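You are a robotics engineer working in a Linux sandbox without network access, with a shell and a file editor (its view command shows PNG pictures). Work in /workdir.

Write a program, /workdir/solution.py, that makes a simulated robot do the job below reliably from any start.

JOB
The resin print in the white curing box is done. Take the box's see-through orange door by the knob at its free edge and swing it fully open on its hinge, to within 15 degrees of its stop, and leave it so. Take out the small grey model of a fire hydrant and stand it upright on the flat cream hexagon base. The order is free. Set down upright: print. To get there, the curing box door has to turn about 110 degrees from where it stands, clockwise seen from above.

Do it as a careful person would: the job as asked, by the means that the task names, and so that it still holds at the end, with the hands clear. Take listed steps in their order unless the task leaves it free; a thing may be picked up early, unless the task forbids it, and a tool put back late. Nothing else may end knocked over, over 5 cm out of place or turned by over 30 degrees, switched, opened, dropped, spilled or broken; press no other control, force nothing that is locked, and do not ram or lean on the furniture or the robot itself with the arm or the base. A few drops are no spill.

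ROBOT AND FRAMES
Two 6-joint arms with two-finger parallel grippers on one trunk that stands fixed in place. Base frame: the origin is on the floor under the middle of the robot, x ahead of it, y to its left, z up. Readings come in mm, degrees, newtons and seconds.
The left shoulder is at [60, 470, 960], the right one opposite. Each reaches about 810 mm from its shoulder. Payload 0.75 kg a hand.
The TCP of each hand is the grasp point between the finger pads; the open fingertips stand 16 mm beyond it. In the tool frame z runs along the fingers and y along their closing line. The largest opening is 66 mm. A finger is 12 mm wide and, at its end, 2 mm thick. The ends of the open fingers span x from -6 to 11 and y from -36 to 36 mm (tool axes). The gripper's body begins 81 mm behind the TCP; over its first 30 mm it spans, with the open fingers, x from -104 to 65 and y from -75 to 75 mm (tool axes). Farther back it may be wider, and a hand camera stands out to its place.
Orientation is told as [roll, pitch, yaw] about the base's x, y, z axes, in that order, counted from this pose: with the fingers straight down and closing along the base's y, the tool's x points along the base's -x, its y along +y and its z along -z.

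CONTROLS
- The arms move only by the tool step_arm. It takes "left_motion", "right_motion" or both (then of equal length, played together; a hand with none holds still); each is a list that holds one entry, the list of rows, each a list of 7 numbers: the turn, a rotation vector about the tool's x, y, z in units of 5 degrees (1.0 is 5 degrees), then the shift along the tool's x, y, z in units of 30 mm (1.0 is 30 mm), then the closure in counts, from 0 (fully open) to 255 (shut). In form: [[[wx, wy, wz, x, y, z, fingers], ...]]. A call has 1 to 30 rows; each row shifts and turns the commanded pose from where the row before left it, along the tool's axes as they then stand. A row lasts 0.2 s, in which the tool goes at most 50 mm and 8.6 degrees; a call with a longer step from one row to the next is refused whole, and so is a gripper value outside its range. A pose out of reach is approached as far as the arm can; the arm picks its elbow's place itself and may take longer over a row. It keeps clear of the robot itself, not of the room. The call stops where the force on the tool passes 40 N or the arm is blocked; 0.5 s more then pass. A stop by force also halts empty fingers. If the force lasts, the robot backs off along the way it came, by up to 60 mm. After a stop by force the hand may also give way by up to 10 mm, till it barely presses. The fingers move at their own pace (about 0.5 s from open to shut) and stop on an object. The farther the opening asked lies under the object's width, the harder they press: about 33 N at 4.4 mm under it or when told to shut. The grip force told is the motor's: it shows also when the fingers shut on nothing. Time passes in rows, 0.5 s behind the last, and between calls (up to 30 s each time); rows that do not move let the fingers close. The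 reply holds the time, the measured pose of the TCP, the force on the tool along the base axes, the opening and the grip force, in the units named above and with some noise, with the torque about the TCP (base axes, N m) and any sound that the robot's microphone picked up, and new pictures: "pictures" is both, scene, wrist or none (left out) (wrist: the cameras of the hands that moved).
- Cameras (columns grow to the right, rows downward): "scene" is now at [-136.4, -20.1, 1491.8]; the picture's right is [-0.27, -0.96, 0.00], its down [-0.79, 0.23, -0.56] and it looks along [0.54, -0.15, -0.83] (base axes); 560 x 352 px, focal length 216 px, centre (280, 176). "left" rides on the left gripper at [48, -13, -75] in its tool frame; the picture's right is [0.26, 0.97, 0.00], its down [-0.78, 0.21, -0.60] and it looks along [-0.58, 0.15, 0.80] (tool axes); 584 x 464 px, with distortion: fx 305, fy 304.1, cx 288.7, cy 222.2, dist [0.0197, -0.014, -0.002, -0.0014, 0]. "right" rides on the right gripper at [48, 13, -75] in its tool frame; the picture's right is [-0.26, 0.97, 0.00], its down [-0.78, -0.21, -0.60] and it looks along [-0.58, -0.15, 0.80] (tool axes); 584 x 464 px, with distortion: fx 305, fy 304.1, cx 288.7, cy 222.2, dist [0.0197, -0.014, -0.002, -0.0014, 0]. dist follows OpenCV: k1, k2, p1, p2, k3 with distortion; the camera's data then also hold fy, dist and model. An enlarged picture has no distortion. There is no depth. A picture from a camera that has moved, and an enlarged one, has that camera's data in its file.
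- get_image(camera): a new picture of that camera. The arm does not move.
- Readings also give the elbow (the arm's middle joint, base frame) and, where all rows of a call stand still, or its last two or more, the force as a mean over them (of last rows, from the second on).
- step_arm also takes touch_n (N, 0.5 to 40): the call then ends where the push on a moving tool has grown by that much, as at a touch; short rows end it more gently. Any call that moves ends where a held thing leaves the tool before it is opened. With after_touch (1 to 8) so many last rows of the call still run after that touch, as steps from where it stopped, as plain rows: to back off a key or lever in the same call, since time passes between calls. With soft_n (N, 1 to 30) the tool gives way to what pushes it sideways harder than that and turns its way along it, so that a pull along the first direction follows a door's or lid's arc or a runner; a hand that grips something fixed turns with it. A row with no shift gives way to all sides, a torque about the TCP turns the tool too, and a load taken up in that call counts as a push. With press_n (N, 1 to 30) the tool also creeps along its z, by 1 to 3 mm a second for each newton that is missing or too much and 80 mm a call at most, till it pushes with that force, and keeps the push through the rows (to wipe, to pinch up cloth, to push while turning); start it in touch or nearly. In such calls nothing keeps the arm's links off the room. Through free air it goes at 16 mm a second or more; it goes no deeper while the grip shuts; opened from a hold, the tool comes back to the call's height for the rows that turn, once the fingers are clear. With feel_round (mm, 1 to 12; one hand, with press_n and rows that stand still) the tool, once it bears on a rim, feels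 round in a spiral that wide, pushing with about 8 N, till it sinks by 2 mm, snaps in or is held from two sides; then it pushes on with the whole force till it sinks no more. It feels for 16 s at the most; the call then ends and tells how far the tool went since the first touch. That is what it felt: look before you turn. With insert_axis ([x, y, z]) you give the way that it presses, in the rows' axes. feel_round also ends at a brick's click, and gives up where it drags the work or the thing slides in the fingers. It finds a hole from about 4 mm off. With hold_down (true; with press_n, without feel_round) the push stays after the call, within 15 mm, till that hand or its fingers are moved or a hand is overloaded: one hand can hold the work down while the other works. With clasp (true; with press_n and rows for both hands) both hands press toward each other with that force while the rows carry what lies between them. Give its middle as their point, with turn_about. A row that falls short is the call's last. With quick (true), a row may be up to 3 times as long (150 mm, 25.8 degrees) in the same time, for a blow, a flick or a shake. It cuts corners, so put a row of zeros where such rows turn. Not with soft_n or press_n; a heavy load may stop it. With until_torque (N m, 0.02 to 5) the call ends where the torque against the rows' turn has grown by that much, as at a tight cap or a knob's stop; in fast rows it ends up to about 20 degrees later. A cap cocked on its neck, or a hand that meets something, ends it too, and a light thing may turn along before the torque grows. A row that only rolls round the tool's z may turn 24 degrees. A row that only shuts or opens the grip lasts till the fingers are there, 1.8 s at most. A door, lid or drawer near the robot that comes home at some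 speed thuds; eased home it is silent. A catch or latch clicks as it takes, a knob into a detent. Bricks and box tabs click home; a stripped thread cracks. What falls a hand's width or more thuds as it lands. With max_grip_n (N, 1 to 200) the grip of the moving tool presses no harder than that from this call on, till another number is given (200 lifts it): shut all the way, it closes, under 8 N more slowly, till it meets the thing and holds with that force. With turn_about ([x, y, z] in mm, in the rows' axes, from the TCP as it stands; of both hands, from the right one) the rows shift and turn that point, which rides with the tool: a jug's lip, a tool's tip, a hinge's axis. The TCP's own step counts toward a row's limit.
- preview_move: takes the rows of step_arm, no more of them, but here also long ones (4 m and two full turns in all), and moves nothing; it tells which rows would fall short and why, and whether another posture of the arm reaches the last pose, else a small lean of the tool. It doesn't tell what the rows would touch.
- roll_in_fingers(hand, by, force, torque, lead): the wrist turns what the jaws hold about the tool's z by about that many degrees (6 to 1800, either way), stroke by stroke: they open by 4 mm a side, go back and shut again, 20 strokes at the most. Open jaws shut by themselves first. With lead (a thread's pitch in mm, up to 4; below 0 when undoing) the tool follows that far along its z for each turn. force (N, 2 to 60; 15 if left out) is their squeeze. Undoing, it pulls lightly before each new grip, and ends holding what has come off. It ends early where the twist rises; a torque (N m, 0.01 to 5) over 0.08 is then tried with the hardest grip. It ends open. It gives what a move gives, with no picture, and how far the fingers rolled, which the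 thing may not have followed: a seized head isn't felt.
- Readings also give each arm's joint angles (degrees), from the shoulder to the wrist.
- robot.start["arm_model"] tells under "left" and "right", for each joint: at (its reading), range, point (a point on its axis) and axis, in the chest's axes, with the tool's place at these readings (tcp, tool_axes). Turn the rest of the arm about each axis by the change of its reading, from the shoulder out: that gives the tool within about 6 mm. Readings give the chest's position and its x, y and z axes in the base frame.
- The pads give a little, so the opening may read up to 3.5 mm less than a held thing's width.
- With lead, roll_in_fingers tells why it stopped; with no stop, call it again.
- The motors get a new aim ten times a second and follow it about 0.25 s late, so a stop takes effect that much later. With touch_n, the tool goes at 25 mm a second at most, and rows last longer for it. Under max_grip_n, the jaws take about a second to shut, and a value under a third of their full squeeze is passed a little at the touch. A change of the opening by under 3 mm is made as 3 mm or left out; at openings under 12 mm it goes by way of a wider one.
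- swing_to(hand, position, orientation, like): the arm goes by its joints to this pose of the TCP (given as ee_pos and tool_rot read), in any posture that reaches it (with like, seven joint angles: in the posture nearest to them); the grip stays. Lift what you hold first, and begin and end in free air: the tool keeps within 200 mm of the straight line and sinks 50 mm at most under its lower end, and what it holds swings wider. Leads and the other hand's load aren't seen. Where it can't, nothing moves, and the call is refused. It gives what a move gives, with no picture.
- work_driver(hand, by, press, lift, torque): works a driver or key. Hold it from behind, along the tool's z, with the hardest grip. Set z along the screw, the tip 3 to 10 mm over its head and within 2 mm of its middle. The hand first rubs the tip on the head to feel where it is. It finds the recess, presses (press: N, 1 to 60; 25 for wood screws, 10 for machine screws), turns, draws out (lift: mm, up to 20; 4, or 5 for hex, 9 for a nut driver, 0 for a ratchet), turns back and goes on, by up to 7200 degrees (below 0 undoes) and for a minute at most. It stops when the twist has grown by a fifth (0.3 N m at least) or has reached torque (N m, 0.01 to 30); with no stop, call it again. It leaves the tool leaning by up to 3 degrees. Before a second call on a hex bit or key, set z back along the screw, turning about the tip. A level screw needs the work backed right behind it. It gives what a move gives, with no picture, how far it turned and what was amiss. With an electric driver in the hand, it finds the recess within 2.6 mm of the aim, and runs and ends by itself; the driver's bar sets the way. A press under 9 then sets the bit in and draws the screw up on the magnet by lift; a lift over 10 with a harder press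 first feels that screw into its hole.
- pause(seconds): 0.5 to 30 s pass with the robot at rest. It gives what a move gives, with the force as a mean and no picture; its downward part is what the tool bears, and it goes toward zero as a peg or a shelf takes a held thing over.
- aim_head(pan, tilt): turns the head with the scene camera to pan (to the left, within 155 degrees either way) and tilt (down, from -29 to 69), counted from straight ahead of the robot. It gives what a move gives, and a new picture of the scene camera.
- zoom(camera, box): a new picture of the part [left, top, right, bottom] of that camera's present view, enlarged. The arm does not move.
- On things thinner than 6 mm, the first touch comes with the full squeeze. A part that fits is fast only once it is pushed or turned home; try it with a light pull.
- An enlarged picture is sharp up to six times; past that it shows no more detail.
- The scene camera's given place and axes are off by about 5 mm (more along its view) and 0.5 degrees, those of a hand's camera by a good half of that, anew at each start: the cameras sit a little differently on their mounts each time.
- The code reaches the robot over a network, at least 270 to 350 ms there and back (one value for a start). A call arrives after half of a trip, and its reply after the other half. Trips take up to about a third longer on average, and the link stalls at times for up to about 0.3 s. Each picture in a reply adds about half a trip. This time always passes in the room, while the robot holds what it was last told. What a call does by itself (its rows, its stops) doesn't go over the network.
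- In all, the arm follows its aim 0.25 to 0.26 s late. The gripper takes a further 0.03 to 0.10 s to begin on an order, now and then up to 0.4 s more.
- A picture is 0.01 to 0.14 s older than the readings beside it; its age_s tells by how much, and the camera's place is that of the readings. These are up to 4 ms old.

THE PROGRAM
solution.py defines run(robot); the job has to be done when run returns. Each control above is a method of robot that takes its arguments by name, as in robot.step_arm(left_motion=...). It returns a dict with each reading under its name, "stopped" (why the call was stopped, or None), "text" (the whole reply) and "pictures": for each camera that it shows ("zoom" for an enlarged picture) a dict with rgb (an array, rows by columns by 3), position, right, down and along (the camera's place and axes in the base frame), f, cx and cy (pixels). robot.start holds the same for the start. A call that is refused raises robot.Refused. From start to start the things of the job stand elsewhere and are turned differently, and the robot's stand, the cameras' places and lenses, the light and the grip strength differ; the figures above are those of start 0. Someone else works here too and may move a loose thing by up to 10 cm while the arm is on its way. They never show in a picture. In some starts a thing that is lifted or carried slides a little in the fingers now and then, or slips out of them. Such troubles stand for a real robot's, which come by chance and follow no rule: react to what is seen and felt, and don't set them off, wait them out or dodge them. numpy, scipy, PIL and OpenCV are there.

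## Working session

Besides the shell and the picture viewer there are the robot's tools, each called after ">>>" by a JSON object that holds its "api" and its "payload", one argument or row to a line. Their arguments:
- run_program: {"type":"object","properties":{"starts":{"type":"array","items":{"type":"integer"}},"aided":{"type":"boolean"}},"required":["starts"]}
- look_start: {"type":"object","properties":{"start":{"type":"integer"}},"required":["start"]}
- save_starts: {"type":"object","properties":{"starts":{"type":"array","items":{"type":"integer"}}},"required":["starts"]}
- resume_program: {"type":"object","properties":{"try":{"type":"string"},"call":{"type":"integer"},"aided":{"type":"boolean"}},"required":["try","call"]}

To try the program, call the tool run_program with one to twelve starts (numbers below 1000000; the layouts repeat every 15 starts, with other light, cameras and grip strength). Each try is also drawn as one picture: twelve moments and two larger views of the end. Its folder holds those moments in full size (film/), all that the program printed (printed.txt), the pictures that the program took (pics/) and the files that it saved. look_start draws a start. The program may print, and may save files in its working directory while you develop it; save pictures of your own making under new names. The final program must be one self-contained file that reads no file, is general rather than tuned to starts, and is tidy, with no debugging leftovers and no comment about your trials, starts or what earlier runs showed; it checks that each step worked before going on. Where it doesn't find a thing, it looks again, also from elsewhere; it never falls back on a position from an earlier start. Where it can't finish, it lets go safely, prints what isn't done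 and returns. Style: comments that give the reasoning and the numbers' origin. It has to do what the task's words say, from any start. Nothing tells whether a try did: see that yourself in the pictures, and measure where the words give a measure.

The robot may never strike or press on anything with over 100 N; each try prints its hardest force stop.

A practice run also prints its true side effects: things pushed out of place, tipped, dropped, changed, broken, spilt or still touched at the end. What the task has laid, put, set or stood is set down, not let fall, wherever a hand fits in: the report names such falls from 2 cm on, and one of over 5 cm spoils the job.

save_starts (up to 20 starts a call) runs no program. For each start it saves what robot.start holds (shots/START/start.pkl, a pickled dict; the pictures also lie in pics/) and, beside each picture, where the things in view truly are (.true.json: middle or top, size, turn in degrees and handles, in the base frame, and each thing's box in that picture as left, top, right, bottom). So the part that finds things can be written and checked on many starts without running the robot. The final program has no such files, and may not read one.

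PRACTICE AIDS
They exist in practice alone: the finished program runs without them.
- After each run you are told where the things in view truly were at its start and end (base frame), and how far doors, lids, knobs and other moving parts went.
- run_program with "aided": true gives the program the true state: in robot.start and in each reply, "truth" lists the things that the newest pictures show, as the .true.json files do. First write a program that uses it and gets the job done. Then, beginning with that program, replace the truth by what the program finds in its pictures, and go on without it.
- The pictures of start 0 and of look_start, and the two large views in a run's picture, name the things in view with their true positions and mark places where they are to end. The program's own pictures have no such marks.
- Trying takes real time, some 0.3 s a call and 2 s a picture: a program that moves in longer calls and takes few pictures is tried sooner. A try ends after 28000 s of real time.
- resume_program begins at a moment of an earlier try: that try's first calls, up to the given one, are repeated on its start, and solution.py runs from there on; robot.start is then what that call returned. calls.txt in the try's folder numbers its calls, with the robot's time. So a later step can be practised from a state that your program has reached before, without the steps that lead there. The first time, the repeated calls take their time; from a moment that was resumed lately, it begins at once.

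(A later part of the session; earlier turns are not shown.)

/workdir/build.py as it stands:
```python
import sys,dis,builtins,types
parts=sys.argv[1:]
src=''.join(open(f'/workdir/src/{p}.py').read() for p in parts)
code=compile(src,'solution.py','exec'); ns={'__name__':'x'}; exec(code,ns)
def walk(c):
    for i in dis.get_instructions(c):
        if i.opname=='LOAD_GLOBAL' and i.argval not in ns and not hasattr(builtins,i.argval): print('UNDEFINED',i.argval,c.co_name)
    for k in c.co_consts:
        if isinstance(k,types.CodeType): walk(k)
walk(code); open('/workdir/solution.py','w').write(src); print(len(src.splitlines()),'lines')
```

```bash
cd /workdir && awk '/EPISODE 0/{f=1} f' runs/021_start7/dev.txt | grep -E "PRINT|plan_|\] find_loose|refind_loose.*None|find_held.*None|STOP|TEXT" | cut -c1-150 | sed -E 's/moved .* centre/centre/' | head -80
```

```text
PRINT EPISODE 0 rounds 1 time 176
plan_pick [ 697.4 -231.   805.7] head 10 tilt 45 camtop True foot towards -180 stands True q [  25.   36.   85.  -36.   18. -135.] 0.1
PRINT drill: drop, roll 130
[43] find_loose [0.76, 0.5, 0.42] [516.9 -79.2 772.5] centre [ 511.  -106.6  771.8] axis [-21.1 -97.7
plan_pick [ 510.1 -110.   777.1] head 78 tilt 45 camtop False foot towards 78 stands False q [  21.   33.   99.   65.   40. -106.] 0.3
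plan_aside [521.6 -85.9 790.9] head 55 tilt 58 camtop True foot towards 47 q [ 37.  41.  80.  20.  30. 143.] 0.5
plan_carry 40 0.2
plan_carry None 0.3
PRINT Trouble the hand does not reach the base
plan_aside [ 600.2 -146.6  803.6] head 46 tilt 47 camtop True foot towards 15 q [ 27.  42.  80.  38.  21. 119.] 0.5
[65] find_loose [0.48, 0.45, 0.43] [434.8  17.9 761.3] centre [430.3  45.4 759.1] axis [-16.1  98.4  -7.
[66] refind_loose [0.28, 0.27, 0.27] None
[67] find_loose [0.52, 0.5, 0.48] [589.1 -89.  761. ] centre [594.2 -61.9 756.3] axis [ 18.2  96.9 -16.7]
[68] refind_loose [0.36, 0.35, 0.35] None
[69] find_loose [0.58, 0.5, 0.44] [ 610.5 -149.7  730.8] centre [ 609.2 -150.5  758.8] axis [-4.7 -2.9 99.8]
plan_pick [ 603.2 -154.   768.8] head 15 tilt 45 camtop True foot towards 60 stands True q [ 37.  33. 100. -75.  16. -89.] 0.1
[71] refind_loose [0.31, 0.31, 0.28] None
PRINT Trouble the print is not to be seen
[80] find_loose [0.48, 0.46, 0.46] [ 474.6 -138.8  782.1] centre [ 491.3 -116.6  785.4] axis [59.6 79.4 
[81] refind_loose [0.32, 0.31, 0.3] None
[82] find_loose [0.49, 0.48, 0.46] [ 628.5 -152.8  763.6] centre [ 623.1 -150.7  791. ] axis [-19.3   7.2  97.
plan_pick [ 610.8 -153.3  801.5] head 15 tilt 45 camtop True foot towards -58 stands True q [  37.   30.   97.  -59.   18. -107.] 0.1
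plan_carry 10 0.2
plan_carry None 0.3
PRINT Trouble the hand does not reach the base
plan_aside [ 598.  -148.5  800.1] head 16 tilt 45 camtop True foot towards 6 q [  35.   42.   82.  -47.   18. -112.] 0.4
[102] find_loose [0.46, 0.46, 0.43] [ 465.8 -130.1  768.3] centre [ 483.5 -108.4  770.4] axis [63.1 77.2
[103] refind_loose [0.29, 0.27, 0.26] None
[104] find_loose [0.72, 0.49, 0.48] [ 619.5 -148.2  766.2] centre [ 614.6 -147.2  793.7] axis [-17.6   3.4  98
plan_pick [ 605.3 -149.9  802.2] head 15 tilt 45 camtop True foot towards -51 stands True q [  37.   30.   98.  -59.   18. -106.] 0.1
plan_carry 10 0.2
plan_carry None 0.2
PRINT Trouble the hand does not reach the base
plan_aside [ 595.4 -148.9  801. ] head 16 tilt 46 camtop True foot towards 24 q [  35.   41.   83.  -45.   19. -113.] 0.3
[126] find_loose [0.5, 0.45, 0.45] [434.5  22.3 757.2] centre [430.9  49.9 754. ] axis [-12.9  98.5 -11.
[127] refind_loose [0.26, 0.25, 0.24] None
[128] find_loose [0.61, 0.55, 0.48] [ 619.2 -147.2  765.7] centre [ 614.9 -146.4  793.3] axis [-15.6   3.1  98
plan_pick [ 605.2 -149.   802.5] head 15 tilt 45 camtop True foot towards -54 stands True q [  38.   30.   98.  -59.   18. -106.] 0.1
plan_carry 10 0.1
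plan_carry None 0.3
PRINT Trouble the hand does not reach the base
plan_aside [ 598.8 -149.3  799.4] head 16 tilt 46 camtop True foot towards 166 q [  35.   42.   82.  -46.   19. -112.] 0.4
[150] find_loose [0.47, 0.46, 0.42] [ 474.  -139.2  783.5] centre [ 490.6 -116.8  786.2] axis [59.3 79.9
[151] refind_loose [0.33, 0.31, 0.3] None
[152] find_loose [0.58, 0.5, 0.46] [ 624.6 -145.4  763.6] centre [ 618.9 -145.6  791. ] axis [-20.4  -0.7  97.
plan_pick [ 622.9 -144.1  780.6] head 15 tilt 45 camtop True foot towards 3 stands True q [  37.   35.   93.  -61.   18. -104.] 0.1
plan_carry 10 0.2
plan_carry None 0.2
PRINT Trouble the hand does not reach the base
plan_aside [ 595.9 -149.1  794.5] head 16 tilt 46 camtop True foot towards -176 q [  35.   42.   83.  -47.   18. -111.] 0.4
[173] find_loose [0.66, 0.55, 0.5] [ 608.5 -133.3  762.6] centre [ 606.  -131.5  790.5] axis [-8.7  6.2 99.
plan_pick [ 599.1 -136.6  797.8] head 47 tilt 45 camtop True foot towards -49 stands True q [ 25.  31.  98.  61.  18. 105.] 0.1
plan_carry 40 0.2
PRINT EPISODE 1 rounds 7 time 862
plan_pick [ 697.4 -235.   805.7] head 10 tilt 45 camtop True foot towards -180 stands True q [  25.   36.   86.  -36.   17. -135.] 0.1
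PRINT drill: drop, roll 67
[202] find_loose [0.72, 0.45, 0.44] [543.4 -63.3 771.9] centre [566.6 -78.9 772.9] axis [ 83.  -55.7   3.4]
plan_pick [561.4 -82.6 779.2] head 57 tilt 45 camtop False foot towards 147 stands False q [ 29.  34.  97.  67.  21. -86.] 0.6
plan_aside [ 596.  -148.5  793.4] head 11 tilt 45 camtop False foot towards 103 q [ 36.  43.  82. -54.  22.  70.] 0.4
[217] find_loose [0.47, 0.47, 0.47] [ 521.3 -188.6  761.1] centre [ 516.7 -186.4  788.6] axis [-16.7   7
[218] refind_loose [0.25, 0.25, 0.24] None
[219] find_loose [0.52, 0.49, 0.47] [588.9 -89.8 761.7] centre [593.9 -62.7 756.6] axis [ 17.8  96.7 -18.2]
[220] refind_loose [0.35, 0.35, 0.32] None
[221] find_loose [0.53, 0.47, 0.45] [ 600.6 -136.9  754.9] centre [ 604.8 -164.3  759.2] axis [ 15.1 
plan_pick [ 600.2 -170.1  782.3] head 82 tilt 45 camtop False foot towards 102 stands False q [ 11.  46.  72.  52.  58. -99.] 0.3
plan_aside [ 596.1 -148.6  797.2] head 46 tilt 41 camtop True foot towards -134 q [ 26.  41.  86.  71.  16. 125.] 0.5
plan_carry 40 0.2
plan_carry None 0.3
PRINT Trouble the hand does not reach the base
plan_aside [ 597.9 -147.4  797.9] head 46 tilt 41 camtop True foot towards -134 q [ 26.  42.  85.  69.  16. 129.] 0.4
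[241] find_loose [0.43, 0.43, 0.41] None
[242] find_loose [0.49, 0.45, 0.44] [589.1 -89.2 760.8] centre [594.  -62.1 756.1] axis [ 17.6  96.9 -17. ]
[243] refind_loose [0.34, 0.33, 0.32] None
[244] find_loose [0.5, 0.42, 0.42] [ 612.7 -153.5  726.4] centre [ 610.5 -153.   754.3] axis [-7.8  1.7 99.7]
plan_pick [ 607.4 -160.7  771.6] head 14 tilt 45 camtop True foot towards -34 stands True q [ 37.  33. 100. -74.  16. -91.] 0.1
plan_carry 10 0.2
PRINT Trouble the hexagon base is not to be seen
plan_aside [ 593.8 -148.1  796.2] head 16 tilt 45 camtop True foot towards 160 q [  35.   41.   84.  -53.   18. -106.] 0.4
[267] find_loose [0.49, 0.43, 0.41] [ 474.8 -138.3  781.1] centre [ 491.6 -116.2  784.3] axis [59.9 79.2
[268] refind_loose [0.36, 0.3, 0.3] None
```

```bash
cd /workdir && ls && wc -l src/* && cat b.sh && cat src/a_head.py src/b_things.py
```

```text
an1.py
an10.py
an11.py
an12.py
an2.py
an3.py
an4.py
an5.py
an6.py
an7.py
an8.py
an9.py
b.sh
build.py
dev.txt
ed.py
ev.sh
lib.py
lib0.py
mont.py
mot0.py
pics
runs
shots
showlog.py
sl.py
solution.py
src
start0
t1.py
t10.py
t11.py
t12.py
t2.py
t3.py
t4.py
t5.py
t6.py
t7.py
t8.py
t9.py
tmp
vis0.py
   71 src/a_head.py
   40 src/b_things.py
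  173 src/c_kin.py
  249 src/d_plan.py
   72 src/dev.py
   26 src/dev2.py
  198 src/e_vis.py
  140 src/f_find.py
  154 src/g_arm.py
  383 src/h_job.py
   57 src/x1.py
   21 src/x2.py
   12 src/x3.py
   14 src/x4.py
   11 src/x5.py
 1621 total
cd /workdir; python build.py a_head b_things c_kin d_plan e_vis f_find g_arm h_job "$@"
"""Open the curing box by its knob and stand the hydrant print on the hexagon base.

The head camera finds the things and checks each result; it is good to about 1 cm. The hands lie
up to 2 cm from where they are read, so every grasp and the setting down are aimed by the hand's
own camera. All things are found by fitting the outline of their known shape to a picture.
Lengths are in mm, angles in degrees, forces in N.
"""
import contextlib
import itertools
from collections import namedtuple

import cv2
import numpy as np
from scipy.ndimage import map_coordinates
from scipy.spatial.transform import Rotation

X, Y, Z = np.eye(3)


class Trouble(Exception):
    """A step did not work."""


def turn(axis, degrees):
    """Rotation matrix about a unit axis."""
    x, y, z = axis
    k = np.array([[0, -z, y], [z, 0, -x], [-y, x, 0]])
    a = np.radians(degrees)
    return np.eye(3) + np.sin(a) * k + (1 - np.cos(a)) * k @ k


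def turn_by(vector):
    return Rotation.from_rotvec(vector, degrees=True).as_matrix()


def turn_of(matrix):
    return Rotation.from_matrix(matrix).as_rotvec(degrees=True)


def wrap(degrees):
    return (degrees + 180) % 360 - 180


def bearing(vector):
    return np.degrees(np.arctan2(vector[1], vector[0]))


def length(vector):
    return np.linalg.norm(vector, axis=-1)


# A rigid placement: origin, and axes as columns.
class Pose(namedtuple("Pose", "at axes")):
    def to_world(self, points):
        return self.at + np.asarray(points) @ self.axes.T

    def to_local(self, points):
        return (np.asarray(points) - self.at) @ self.axes

    def shifted(self, by):
        return Pose(self.at + by, self.axes)

    def backed(self, by):
        return self.shifted(-by * self.axes[:, 2])

    def times(self, local):
        return Pose(self.to_world(local.at), self.axes @ local.axes)

    def inverse(self):
        return Pose(-self.at @ self.axes, self.axes.T)


# ---------------------------------------------------------------------------------------------
# The things' shapes, measured in enlarged pictures.
# The box's frame stands on the table under its middle; x points in through the door, y to the
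# hinge's side. The door's frame has the same axes when shut and stands on the hinge's line.
# ---------------------------------------------------------------------------------------------
BOX_HALF, BOX_HEIGHT = 100.0, 235.0
FLOOR, CEILING, PLATE = 57.0, 228.0, 63.0  # heights of the chamber's floor, roof and turntable
PLATE_RADIUS = 75.0
HINGE = np.array([-104.0, 99.0, 0.0])
KNOB = np.array([-22.0, -177.0, 145.0])  # middle of the knob's head, door frame
DOOR_STOP = 110.0
# Blocks as (x from, x to, y from, y to, z from, z to).
BOX_BLOCKS = np.array([
    (-101, 100, -100, 100, 0, FLOOR), (-100, 100, -100, 100, CEILING, BOX_HEIGHT),
    (-98, 100, -99, -92, 0, BOX_HEIGHT), (-98, 100, 92, 99, 0, BOX_HEIGHT),
    (92, 100, -100, 100, 0, BOX_HEIGHT), (-72, 72, -60, 60, 0, PLATE),
    (-99, -84, -92, -79, 102, 130),  # the catch
    (-104, -100, -72, -48, 21, 45)])  # the start key
DOOR_BLOCKS = np.array([(-2, 2, -205, 0, FLOOR, BOX_HEIGHT), (-27, 0, -188, -166, 134, 156)])
BASE_HEIGHT, BASE_RADIUS = 14.0, 42.0  # the hexagon; its frame stands on the table too
BASE_BLOCKS = np.array([(-21, 21, -36, 36, 0, BASE_HEIGHT), (-38, 38, -18, 18, 0, BASE_HEIGHT)])
# The print's frame stands in the middle of its foot. (radius, height) of foot, barrel, flange,
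# dome and nut; three nozzles stand out to a radius of 22 at a height of 27.
PRINT_RADIUS = 18.0
# The pads take it by the side nozzles: the widest place, so it can slide 8 mm and still be held.
GRIP = Pose(26 * Z, np.eye(3))
PRINT_PROFILES = ([(18, 0), (18, 3.5)], [(12.2, 3.5), (12.2, 37)], [(15, 37), (15, 40)],
                  [(12, 40), (10.6, 46.5), (8, 50), (3, 52)], [(3, 52), (3, 57)])
# On its side it rests on the foot's rim and a nozzle. Here the foot points along x.
LYING = Pose(17 * Z, turn(Y, -90) @ turn(Z, 180)).times(GRIP.inverse())


def stands(foot):
    return foot.axes[2, 2] > 0.7


def door_pose(box, angle):
    return box.times(Pose(HINGE, turn(Z, -angle)))
```

```bash
cd /workdir && cat src/c_kin.py src/d_plan.py
```

```text
# ---------------------------------------------------------------------------------------------
# The arm's kinematics, from robot.start["arm_model"]. Joints: waist, shoulder, elbow, forearm
# roll, wrist pitch, wrist roll, all counted as on the right arm.
# ---------------------------------------------------------------------------------------------
SHOULDER = {"left": np.array([60.0, 470.0, 960.0]), "right": np.array([60.0, -470.0, 960.0])}
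JOINT_SIGNS = {"left": np.array([-1, 1, 1, -1, 1, -1]), "right": np.ones(6)}
UPPER_ARM, UPPER_ARM_LEAN, FOREARM, HAND = 305.85, 11.23, 300.0, 199.7
FINGERS_AHEAD = np.array([[0.0, 0, 1], [0, 1, 0], [-1, 0, 0]])  # tool axes, pointing along x
FINGERS_DOWN = np.diag([-1.0, 1, -1])  # tool axes at a reading of [0, 0, 0]
# Plans keep 6 to 10 degrees inside the joints' ranges, which leaves room to correct by sight. The
# elbow stays well bent: on a stretched arm friction alone reads nearly as a 40 N force stop.
JOINTS_LOW = np.array([-100, -95, 38, -165, -96, -165])
JOINTS_HIGH = np.array([100, 64, 168, 165, 117, 165])
WRIST_BEND = 6  # a straighter wrist has to spin its forearm for small turns of the hand
PINCH = -4  # how far a plan may go past these limits where nothing else serves
TRAVEL_HEIGHT = 1270  # a wrist this high keeps the hand, 216 mm long, over a box on a table


def hand_axes(heading, tilt, roll=0.0):
    """Fingers point along heading and tilt down; at roll 0 the hand's camera is underneath."""
    return turn(Z, heading) @ turn(Y, tilt) @ FINGERS_AHEAD @ turn(Z, roll)


def forward(side, q):
    """The tool's pose, the wrist and the elbow."""
    plane = turn(Z, q[0])
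    elbow = SHOULDER[side] + plane @ turn(Y, q[1] + UPPER_ARM_LEAN) @ Z * UPPER_ARM
    forearm = plane @ turn(Y, q[1] + q[2] - 90)
    wrist = elbow + forearm[:, 0] * FOREARM
    axes = forearm @ turn(X, q[3]) @ turn(Y, q[4]) @ turn(X, q[5]) @ FINGERS_AHEAD
    return Pose(wrist + axes[:, 2] * HAND, axes), wrist, elbow


def arm_joints(side, wrist):
    """Waist, shoulder and elbow for a place of the wrist; out of reach, the arm is stretched."""
    w = wrist - SHOULDER[side]
    d = length(w)
    rise = np.degrees(np.arcsin(w[2] / d))
    upper, fore = (np.degrees(np.arccos(np.clip((a * a + d * d - b * b) / (2 * a * d), -1, 1)))
                   for a, b in ((UPPER_ARM, FOREARM), (FOREARM, UPPER_ARM)))
    return np.array([bearing(w), 90 - rise - upper - UPPER_ARM_LEAN, upper + fore + UPPER_ARM_LEAN])


def postures(side, pose):
    """The two sets of joints for a pose: with the wrist bent one way and the other."""
    arm = arm_joints(side, pose.at - pose.axes[:, 2] * HAND)
    m = (turn(Z, arm[0]) @ turn(Y, arm[1] + arm[2] - 90)).T @ pose.axes @ FINGERS_AHEAD.T
    a, b, c = np.degrees([np.arctan2(m[1, 0], -m[2, 0]), np.arccos(np.clip(m[0, 0], -1, 1)),
                          np.arctan2(m[0, 1], m[0, 2])])
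    return np.r_[arm, a, b, c], np.r_[arm, wrap(a + 180), -b, wrap(c + 180)]


def joint_path(side, poses, q):
    """Joints along the poses, going on from q. Like the arm itself, it keeps the wrist bent the
    same way and makes no jump: the rolls may leave their range."""
    path = []
    for pose in poses:
        q = q + wrap(postures(side, pose)[int(q[4] < 0)] - q)
        path.append(q)
    return path


def line(a, b, step=10.0):
    """Poses on the straight way from a to b, without a; a degree counts as 5.5 mm."""
    spin = turn_of(a.axes.T @ b.axes)
    n = int(max(length(b.at - a.at), 5.5 * length(spin)) / step) + 1
    return [Pose(a.at + (b.at - a.at) * k / n, a.axes @ turn_by(spin * k / n))
            for k in range(1, n + 1)]


def joint_line(a, b, step=2.5):
    return list(np.linspace(a, b, int(np.abs(b - a).max() / step) + 2)[1:])


def raised(side, q):
    """The same joints with the wrist lifted to travel height, drawn in as far as that needs."""
    out = forward(side, q)[1] - SHOULDER[side]
    out[:2] *= min(1.0, 450 / length(out[:2]))
    out[2] = TRAVEL_HEIGHT - SHOULDER[side][2]
    return np.r_[arm_joints(side, SHOULDER[side] + out), q[3:]]


def parked(side, q):
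    """The same wrist joints with the arm drawn in before its shoulder, out of the head's view."""
    wrist = np.array([280.0, SHOULDER[side][1], TRAVEL_HEIGHT])
    return np.r_[arm_joints(side, wrist), q[3:]]


def joint_room(path):
    """Degrees left to the nearest planning limit along a path. The elbow counts half, as it turns
    twice as far as the shoulder when the arm stretches; a wrist too straight counts more."""
    q = np.array(path)
    bend = np.abs(q[:, 4]).min() - WRIST_BEND
    return min(((q - JOINTS_LOW) / [1, 1, 2, 1, 1, 1]).min(), (JOINTS_HIGH - q).min(), bend, 1.5 * bend)


# ---------------------------------------------------------------------------------------------
# Clearance between the arm and the things.
# ---------------------------------------------------------------------------------------------
def block_points(block, spacing=10.0):
    """Points on the faces of a block."""
    ends = np.reshape(block, (3, 2))
    sides = [np.linspace(a, b, int(np.ceil((b - a) / spacing)) + 1) for a, b in ends]
    points = np.array(list(itertools.product(*sides)))
    return points[(points[..., None] == ends).any((1, 2))]


# The open hand in the tool's frame, measured in side views of it. The fingers' ends are kept
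# apart, as they have to come close to what they take.
HAND_POINTS = np.concatenate([block_points(block) for block in (
    (-27, 27, 38, 62, -72, -42), (-27, 27, -62, -38, -72, -42),  # roots of the fingers
    (-17, 17, 35, 48, -42, -20), (-17, 17, -48, -35, -42, -20),  # their middles
    (-20, 20, -75, 75, -96, -72),  # rail
    (20, 65, -25, 25, -92, -68),  # hand camera
    (-36, 27, -28, 28, -128, -96),  # motor
    (-85, -36, -22, 22, -134, -104), (-108, -85, -22, 22, -120, -94))])  # mount on the far side
FINGER_ENDS = np.concatenate([block_points((-6, 11, y, y, -10, 16)) for y in (-36, 36)])
# The link before the wrist roll, from the wrist on. Its motor stands out on one side, and whether
# that side is under the box's roof depends on the roll.
LINK_POINTS = np.concatenate([block_points(block) for block in (
    (-25, 20, -27, 27, -15, 72), (-44, 12, -15, 15, 40, 72))])
FOREARM_RADII = np.array([30, 40] + [45] * 8)  # at ten places from the wrist to the elbow
PLATFORM = np.array([(-400, 180, -700, 700, 0, 835)])  # the slab that the arms stand on
ORIGIN = Pose(np.zeros(3), np.eye(3))


def obstacles(box, angle, base=None):
    """(frame, blocks) of all that the arm could meet: table, platform, box, door and base."""
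    table = np.array([(-2000, 2000, -2000, 2000, -50, 0)])
    things = [(box, table), (ORIGIN, PLATFORM), (box, BOX_BLOCKS), (door_pose(box, angle), DOOR_BLOCKS)]
    return things + ([(base, BASE_BLOCKS)] if base else [])


def distance(points, things, radii=0.0):
    """From the nearest of the points, or of balls round them, to the nearest block."""
    nearest = np.inf
    for frame, blocks in things:
        p = frame.to_local(points)[:, None]
        outside = np.maximum(np.maximum(blocks[:, 0::2] - p, p - blocks[:, 1::2]), 0)
        nearest = min(nearest, (length(outside).min(1) - radii).min())
    return nearest


def clearance(side, path, things, with_ends=True):
    points = np.r_[HAND_POINTS, FINGER_ENDS] if with_ends else HAND_POINTS
    hand, forearm = [], []
    for q in path:
        tool, wrist, elbow = forward(side, q)
        link = Pose(wrist, tool.axes @ turn(Z, -q[5]))
        hand += [tool.to_world(points), link.to_world(LINK_POINTS)]
        forearm.append(np.linspace(wrist, elbow, len(FOREARM_RADII)))
    return min(distance(np.concatenate(hand), things),
               distance(np.concatenate(forearm), things, np.tile(FOREARM_RADII, len(path))))


def way_up(side, q):
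    """Sparse joints from q to the parked posture, for checking the way that Arm.park takes."""
    high = raised(side, q)
    return joint_line(q, high) + joint_line(high, parked(side, q), 8)


def way_clear(side, q, things):
    """The shortest retreat from q after which the way up is free, else the one with most room."""
    tool, options = forward(side, q)[0], []
    for back, up in ((0, 0), (50, 0), (100, 0), (50, 100), (100, 100), (150, 0), (150, 100)):
        path = joint_path(side, line(tool, tool.backed(back).shifted(up * Z), 20), q)
        if joint_room(path) > min(joint_room([q]), 0) - 5:
            options.append((clearance(side, path[3:] + way_up(side, path[-1]), things), path))
            if options[-1][0] > 25:
                break
    return max(options, key=lambda option: option[0])[1]


# ---------------------------------------------------------------------------------------------
# Planning the door's swing.
# ---------------------------------------------------------------------------------------------
KNOB_STANDOFF = 70.0  # the open fingers come down this far from the knob, and leave so too
Swing = namedtuple("Swing", "side tilt twist goal joints")


def knob_grip(box, angle, tilt, twist):
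    """The tool on the knob's head. Its fingers lean by tilt from the knob's axis, and twist turns
    that lean round the axis, so the pads always lie flat on the head's rim."""
    return door_pose(box, angle).times(Pose(KNOB, turn(X, twist) @ hand_axes(0, tilt)))


def plan_swing(box, start, goal):
    """The hand and grip with the most room to take the door from start to goal, or None."""
    angles = np.linspace(start, goal, int(abs(goal - start) / 6) + 2)
    options = []
    for side, tilt, twist in itertools.product(SHOULDER, (30, 40, 50), range(-90, 91, 15)):
        arc = [knob_grip(box, angle, tilt, twist) for angle in angles]
        way = [arc[0].backed(KNOB_STANDOFF)] + arc + [arc[-1].backed(KNOB_STANDOFF)]
        for q in postures(side, way[0]):
            path = joint_path(side, way, q)
            options.append((joint_room(path), Swing(side, tilt, twist, goal, q), path))
    best, best_room = None, 0.0
    for room, swing, path in sorted(options, key=lambda option: -option[0]):
        if room <= best_room:
            break
        # Holding the knob, the hand keeps its distance from the door; elsewhere it needs room
        # for the 2 cm that it may be off.
        held = min(clearance(swing.side, [q], obstacles(box, angle)[:3], False)
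                   for q, angle in zip(path[1:], angles))
        free = min(clearance(swing.side, [q] + way_up(swing.side, q), obstacles(box, angle))
                   for q, angle in ((path[0], start), (path[-1], goal)))
        room = min(room, held - 12, free - 25)
        if room > best_room:
            best, best_room = swing, room
    return best



# ---------------------------------------------------------------------------------------------
# Planning the print's way. The hand goes in with its camera on top: the other way up it is too
# tall for the chamber. Headings count from the box's x.
# ---------------------------------------------------------------------------------------------
TAKER = "right"  # the door swings to the left, so the way in is from the right
LIFT = 9.0  # the print's foot goes out this high over the turntable
CARRY = 24.0  # and travels this high over the base's top
SETTING_TILT = 41.0  # at this tilt the mount under the hand stays 2 cm over the table
OUTSIDE = -150.0  # with the TCP at this x of the box, fingers and print are clear of its front
STRIP = -170.0  # the door sweeps the table up to this x free of things; its edge is 5 cm farther
# Where room is scarce, the TCP may stay short of the print's axis, keep towards the middle of the
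# box, and rise from the nozzles to the flange: (short, aside, rise).
CONCESSIONS = ((0, 0, 0), (5, 0, 0), (9, 0, 0), (5, 6, 0), (9, 6, 0), (12, 0, 0), (12, 6, 0),
               (9, 0, 12), (12, 6, 12))


def way_out(box, grip):
    """Stations from the grip to outside: a little up, as the roof may be near; back till the
    fingers would be clear of the standing print; then out, with the hand's wide rail midway
    between the left wall and the catch."""
    inward, left, up = box.axes.T
    near = grip.shifted(LIFT * up - 30 * np.cross(up, grip.axes[:, 1]))
    middle = near.shifted(-25 * inward + (4 - box.to_local(near.backed(84).at)[1]) * left)
    outside = middle.shifted(min(OUTSIDE - box.to_local(middle.at)[0], -10) * inward)
    return [grip, grip.shifted(4 * up), near, middle, outside]


def through(stations, step):
    return stations[:1] + [pose for a, b in zip(stations, stations[1:]) for pose in line(a, b, step)]


def roomiest(options, things):
    """Of options (merit, joints along a path, result), the result that is best by its merit and
    its room; None if none gets through."""
    ranked = [(merit + min(joint_room(path), 8), path, result)
              for merit, path, result in options if joint_room(path) > PINCH]
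    best, best_score = None, -np.inf
    for score, path, result in sorted(ranked, key=lambda option: -option[0]):
        if score + 12 <= best_score:
            break
        room = min(clearance(TAKER, path, things), 12)
        if room > 0 and score + room > best_score:
            best, best_score = result, score + room
    return best


def plan_view(poses, things):
    """Joints for the one of these poses that has most room, 25 mm being the least."""
    return max((q for pose in poses for q in postures(TAKER, pose)), key=lambda q: min(
        joint_room([q]), clearance(TAKER, [q] + way_up(TAKER, q), things) - 25, 15))


def peek_poses(box, left):
    """For a look at the whole turntable from under the roof's edge, 10 cm outside."""
    return [box.times(Pose(np.array([-205.0, left, 225]), hand_axes(heading - left / 4, 28, 180)))
            for heading in (-2, 6, -10, 14, -18)]


def overlook_poses(spot):
    """For a look down on a spot of the table, which then lies just beyond the fingertips."""
    headings = bearing(spot - SHOULDER[TAKER]) + np.arange(-30, 31, 15)
    return [Pose(spot + turn(Z, heading) @ [-90, 0, 170], hand_axes(heading, 45, 180))
            for heading in headings]


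def plan_reach(box, angle, foot):
    """(the tool's pose in the print's frame, the joints outside) for the grip with the most room on
    the way to it; None if all are too tight."""
    def worth(room):  # the first 5 mm are about the hand's error; beyond 12 there is no gain
        return min(room, 12) + min(room, 5)

    things = obstacles(box, angle)
    to_middle = -np.sign(box.to_local(foot.at)[1]) * Y
    options = []
    for heading, tilt, (short, aside, rise) in itertools.product(
            range(-39, 40, 3), range(21, 46, 3), CONCESSIONS):
        # Best is a full, square grip at a tilt at which the print can be set down level.
        grip = GRIP.times(Pose(aside * to_middle + rise * Z, hand_axes(heading, tilt, 180))).backed(short)
        merit = -(abs(heading) / 20 + max(SETTING_TILT - tilt, 0) / 4 + short ** 2 / 25 + aside / 2 + rise)
        room = distance(foot.times(grip).to_world(HAND_POINTS), things)
        if room > 0:
            options.append((worth(room) + merit, merit, grip))
    best, best_score = None, -np.inf
    for bound, merit, grip in sorted(options, key=lambda option: -option[0]):
        if bound <= best_score:
            break
        poses = through(way_out(box, foot.times(grip)), 15)[::-1]
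        path = max((joint_path(TAKER, poses, q) for q in postures(TAKER, poses[0])), key=joint_room)
        cramp = max(5 - joint_room(path), 0)
        if joint_room(path) > PINCH and bound - cramp > best_score:
            room = clearance(TAKER, path, things)
            if room > 0 and worth(room) + merit - cramp > best_score:
                best, best_score = (grip, path[0]), worth(room) + merit - cramp
    return best


def within_reach(pose):
    """The pose, drawn level towards the shoulder till that joint is a degree inside its range.
    Beyond, the robot would change the command without telling."""
    inward = (SHOULDER[TAKER] - pose.at) * [1, 1, 0]
    for by in range(30):
        nearer = pose.shifted(inward * by / length(inward))
        _, shoulder, elbow = postures(TAKER, nearer)[0][:3]
        if shoulder < 68.5 and elbow > 28:
            break
    return nearer


def hand_tilt(held):
    """How far the fingers point down when the print, which has the pose held in them, is upright."""
    return np.degrees(np.arcsin(-held.axes[2, 2]))


def can_stand(held):
    """With the camera on top, and leaning less than the 35 degrees at which it would tip over."""
    return held.axes[0, 2] > 0 and hand_tilt(held) > SETTING_TILT - 26


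def resting_pose(spot, axes, held):
    """The tool, with these axes, when the print just rests on a level surface round a spot."""
    points = held.to_world(np.concatenate(PRINT_PARTS)) @ axes.T
    middle = axes @ held.to_world(0 * Z if stands(Pose(spot, axes).times(held)) else GRIP.at)
    return Pose(spot - [*middle[:2], points[:, 2].min()], axes)


def setting_pose(ground, held, heading):
    """The tool when the print stands at the origin of ground, if need be on its foot's rim."""
    lean = max(SETTING_TILT - hand_tilt(held), 0)
    axes = turn(Z, heading) @ turn(Y, lean) @ turn(Z, -bearing(held.axes[2])) @ held.axes.T
    return ground.times(resting_pose(np.zeros(3), axes, held))


def plan_carry(box, angle, top, held, q):
    """(heading, joints along the way) from q to 85 mm short of the base's top or beside it, where
    the print does not hide it from the hand's camera; or None. In case it slips, the print
    travels low, and near the box rather than near the table's edge."""
    start = forward(TAKER, q)[0]
    things = obstacles(box, angle)[1:]  # the height over the table is given by the base
    sink = (top.at[2] + CARRY - start.to_world(held.at)[2]) * Z
    best, best_score = None, -np.inf
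    for heading, side, wide in itertools.product(range(-40, 101, 10), (0, -30, 30, -60), (0, 25)):
        end = setting_pose(top, held, heading)
        hover = end.shifted(CARRY * Z - 85 * turn(Z, heading + side) @ X)
        away, swing = -wide * box.axes[:, 0], wrap(bearing(start.axes[:, 2]) - heading)
        outermost = box.to_local(hover.shifted(away).to_world(held.at))[0]
        cost = wide / 15 + abs(swing) / 50 + abs(side) / 30 + max(STRIP - outermost, 0) / 4
        if 15 - cost <= best_score:
            continue
        low = Pose(start.at + sink + away, turn(Z, swing) @ hover.axes)
        way = joint_path(TAKER, through([start, low, hover.shifted(away), hover], 20)[1:], q)
        rest = joint_path(TAKER, through([hover, end.shifted(CARRY * Z), end, end.backed(60)], 30), way[-1])
        room = min(joint_room(way + rest), 15)
        if room > PINCH and room - cost > best_score:
            feet = np.array([forward(TAKER, joints)[0].to_world(held.at) for joints in way + rest[:4]])
            room = min(room, clearance(TAKER, way[2::2] + rest, things) - 12, distance(feet, things) - 35)
            if room > PINCH and room - cost > best_score:
                best, best_score = (heading, way), room - cost
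    return best


# ---------------------------------------------------------------------------------------------
# Planning for a print that has slipped out onto the table. Lying, it can be stood up only from a
# grip that comes from its head's side; where the arm can't come from there, it is turned first.
# ---------------------------------------------------------------------------------------------
PICK_STANDOFF = 90.0


def plan_pick(foot, things):
    """(grip, joints at the standoff), or None. The TCP stays 8 mm short of the print's axis,
    which keeps the fingertips 4 mm over the table."""
    middle = foot.to_world(GRIP.at)
    along = bearing(middle - SHOULDER[TAKER] if stands(foot) else -foot.axes[:, 2])
    options = []
    for skew, tilt, roll in itertools.product(range(-180, 180, 5 if stands(foot) else 10), (45, 60, 75, 88), (180, 0)):
        if stands(foot):
            merit = -abs(skew) / 15 - tilt / 8 if roll and tilt <= 60 else None
        elif tilt == 45 and not roll and abs(skew) <= 30:  # fit to stand it up
            merit = 20 - abs(skew) / 3
        else:  # the steeper the hand, the farther it can turn the print
            merit = tilt / 15 + roll / 90 - min(abs(skew), 180 - abs(skew)) / 6
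        if merit is not None:
            grip = Pose(middle, hand_axes(along + skew, tilt, roll)).backed(8)
            poses = through([grip.backed(PICK_STANDOFF), grip], 30)
            options += [(merit, joint_path(TAKER, poses, q), (grip, q)) for q in postures(TAKER, poses[0])]
    return roomiest(options, things[1:])


def plan_aside(box, held, q, things):
    """(resting pose, joints along the way to 35 mm over it) on a free spot in front of the box, or
    None. There the print is upright if the grip allows, else its foot points away from the arm."""
    start = forward(TAKER, q)[0]
    margin = min(33, distance(start.at[None], things) - 2)  # the print reaches 32 mm from the TCP
    options = []
    for left, heading in itertools.product((-20, -70, -120), range(-180, 180, 15)):
        spot = box.to_world([STRIP + 15, left, 0])
        outward = bearing(spot - SHOULDER[TAKER])
        if can_stand(held):
            end, merit = setting_pose(Pose(spot, np.eye(3)), held, outward + heading), -abs(heading) / 15
        else:
            end = resting_pose(spot, turn(Z, heading) @ start.axes, held)
            merit = -abs(wrap(bearing(-end.times(held).axes[:, 2]) - outward)) / 8
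        for goal in postures(TAKER, end.shifted(35 * Z)) if distance(spot[None], things[1:]) > 45 else ():
            way = joint_line(q, goal, 4)
            places = np.array([forward(TAKER, joints)[0].at for joints in way])
            if distance(places, things) > margin:
                detour = length(np.diff(places, axis=0)).sum() / 40
                options.append((merit - detour, way[::2] + joint_path(TAKER, [end], goal), (end, way)))
    return roomiest(options, things[1:])
```

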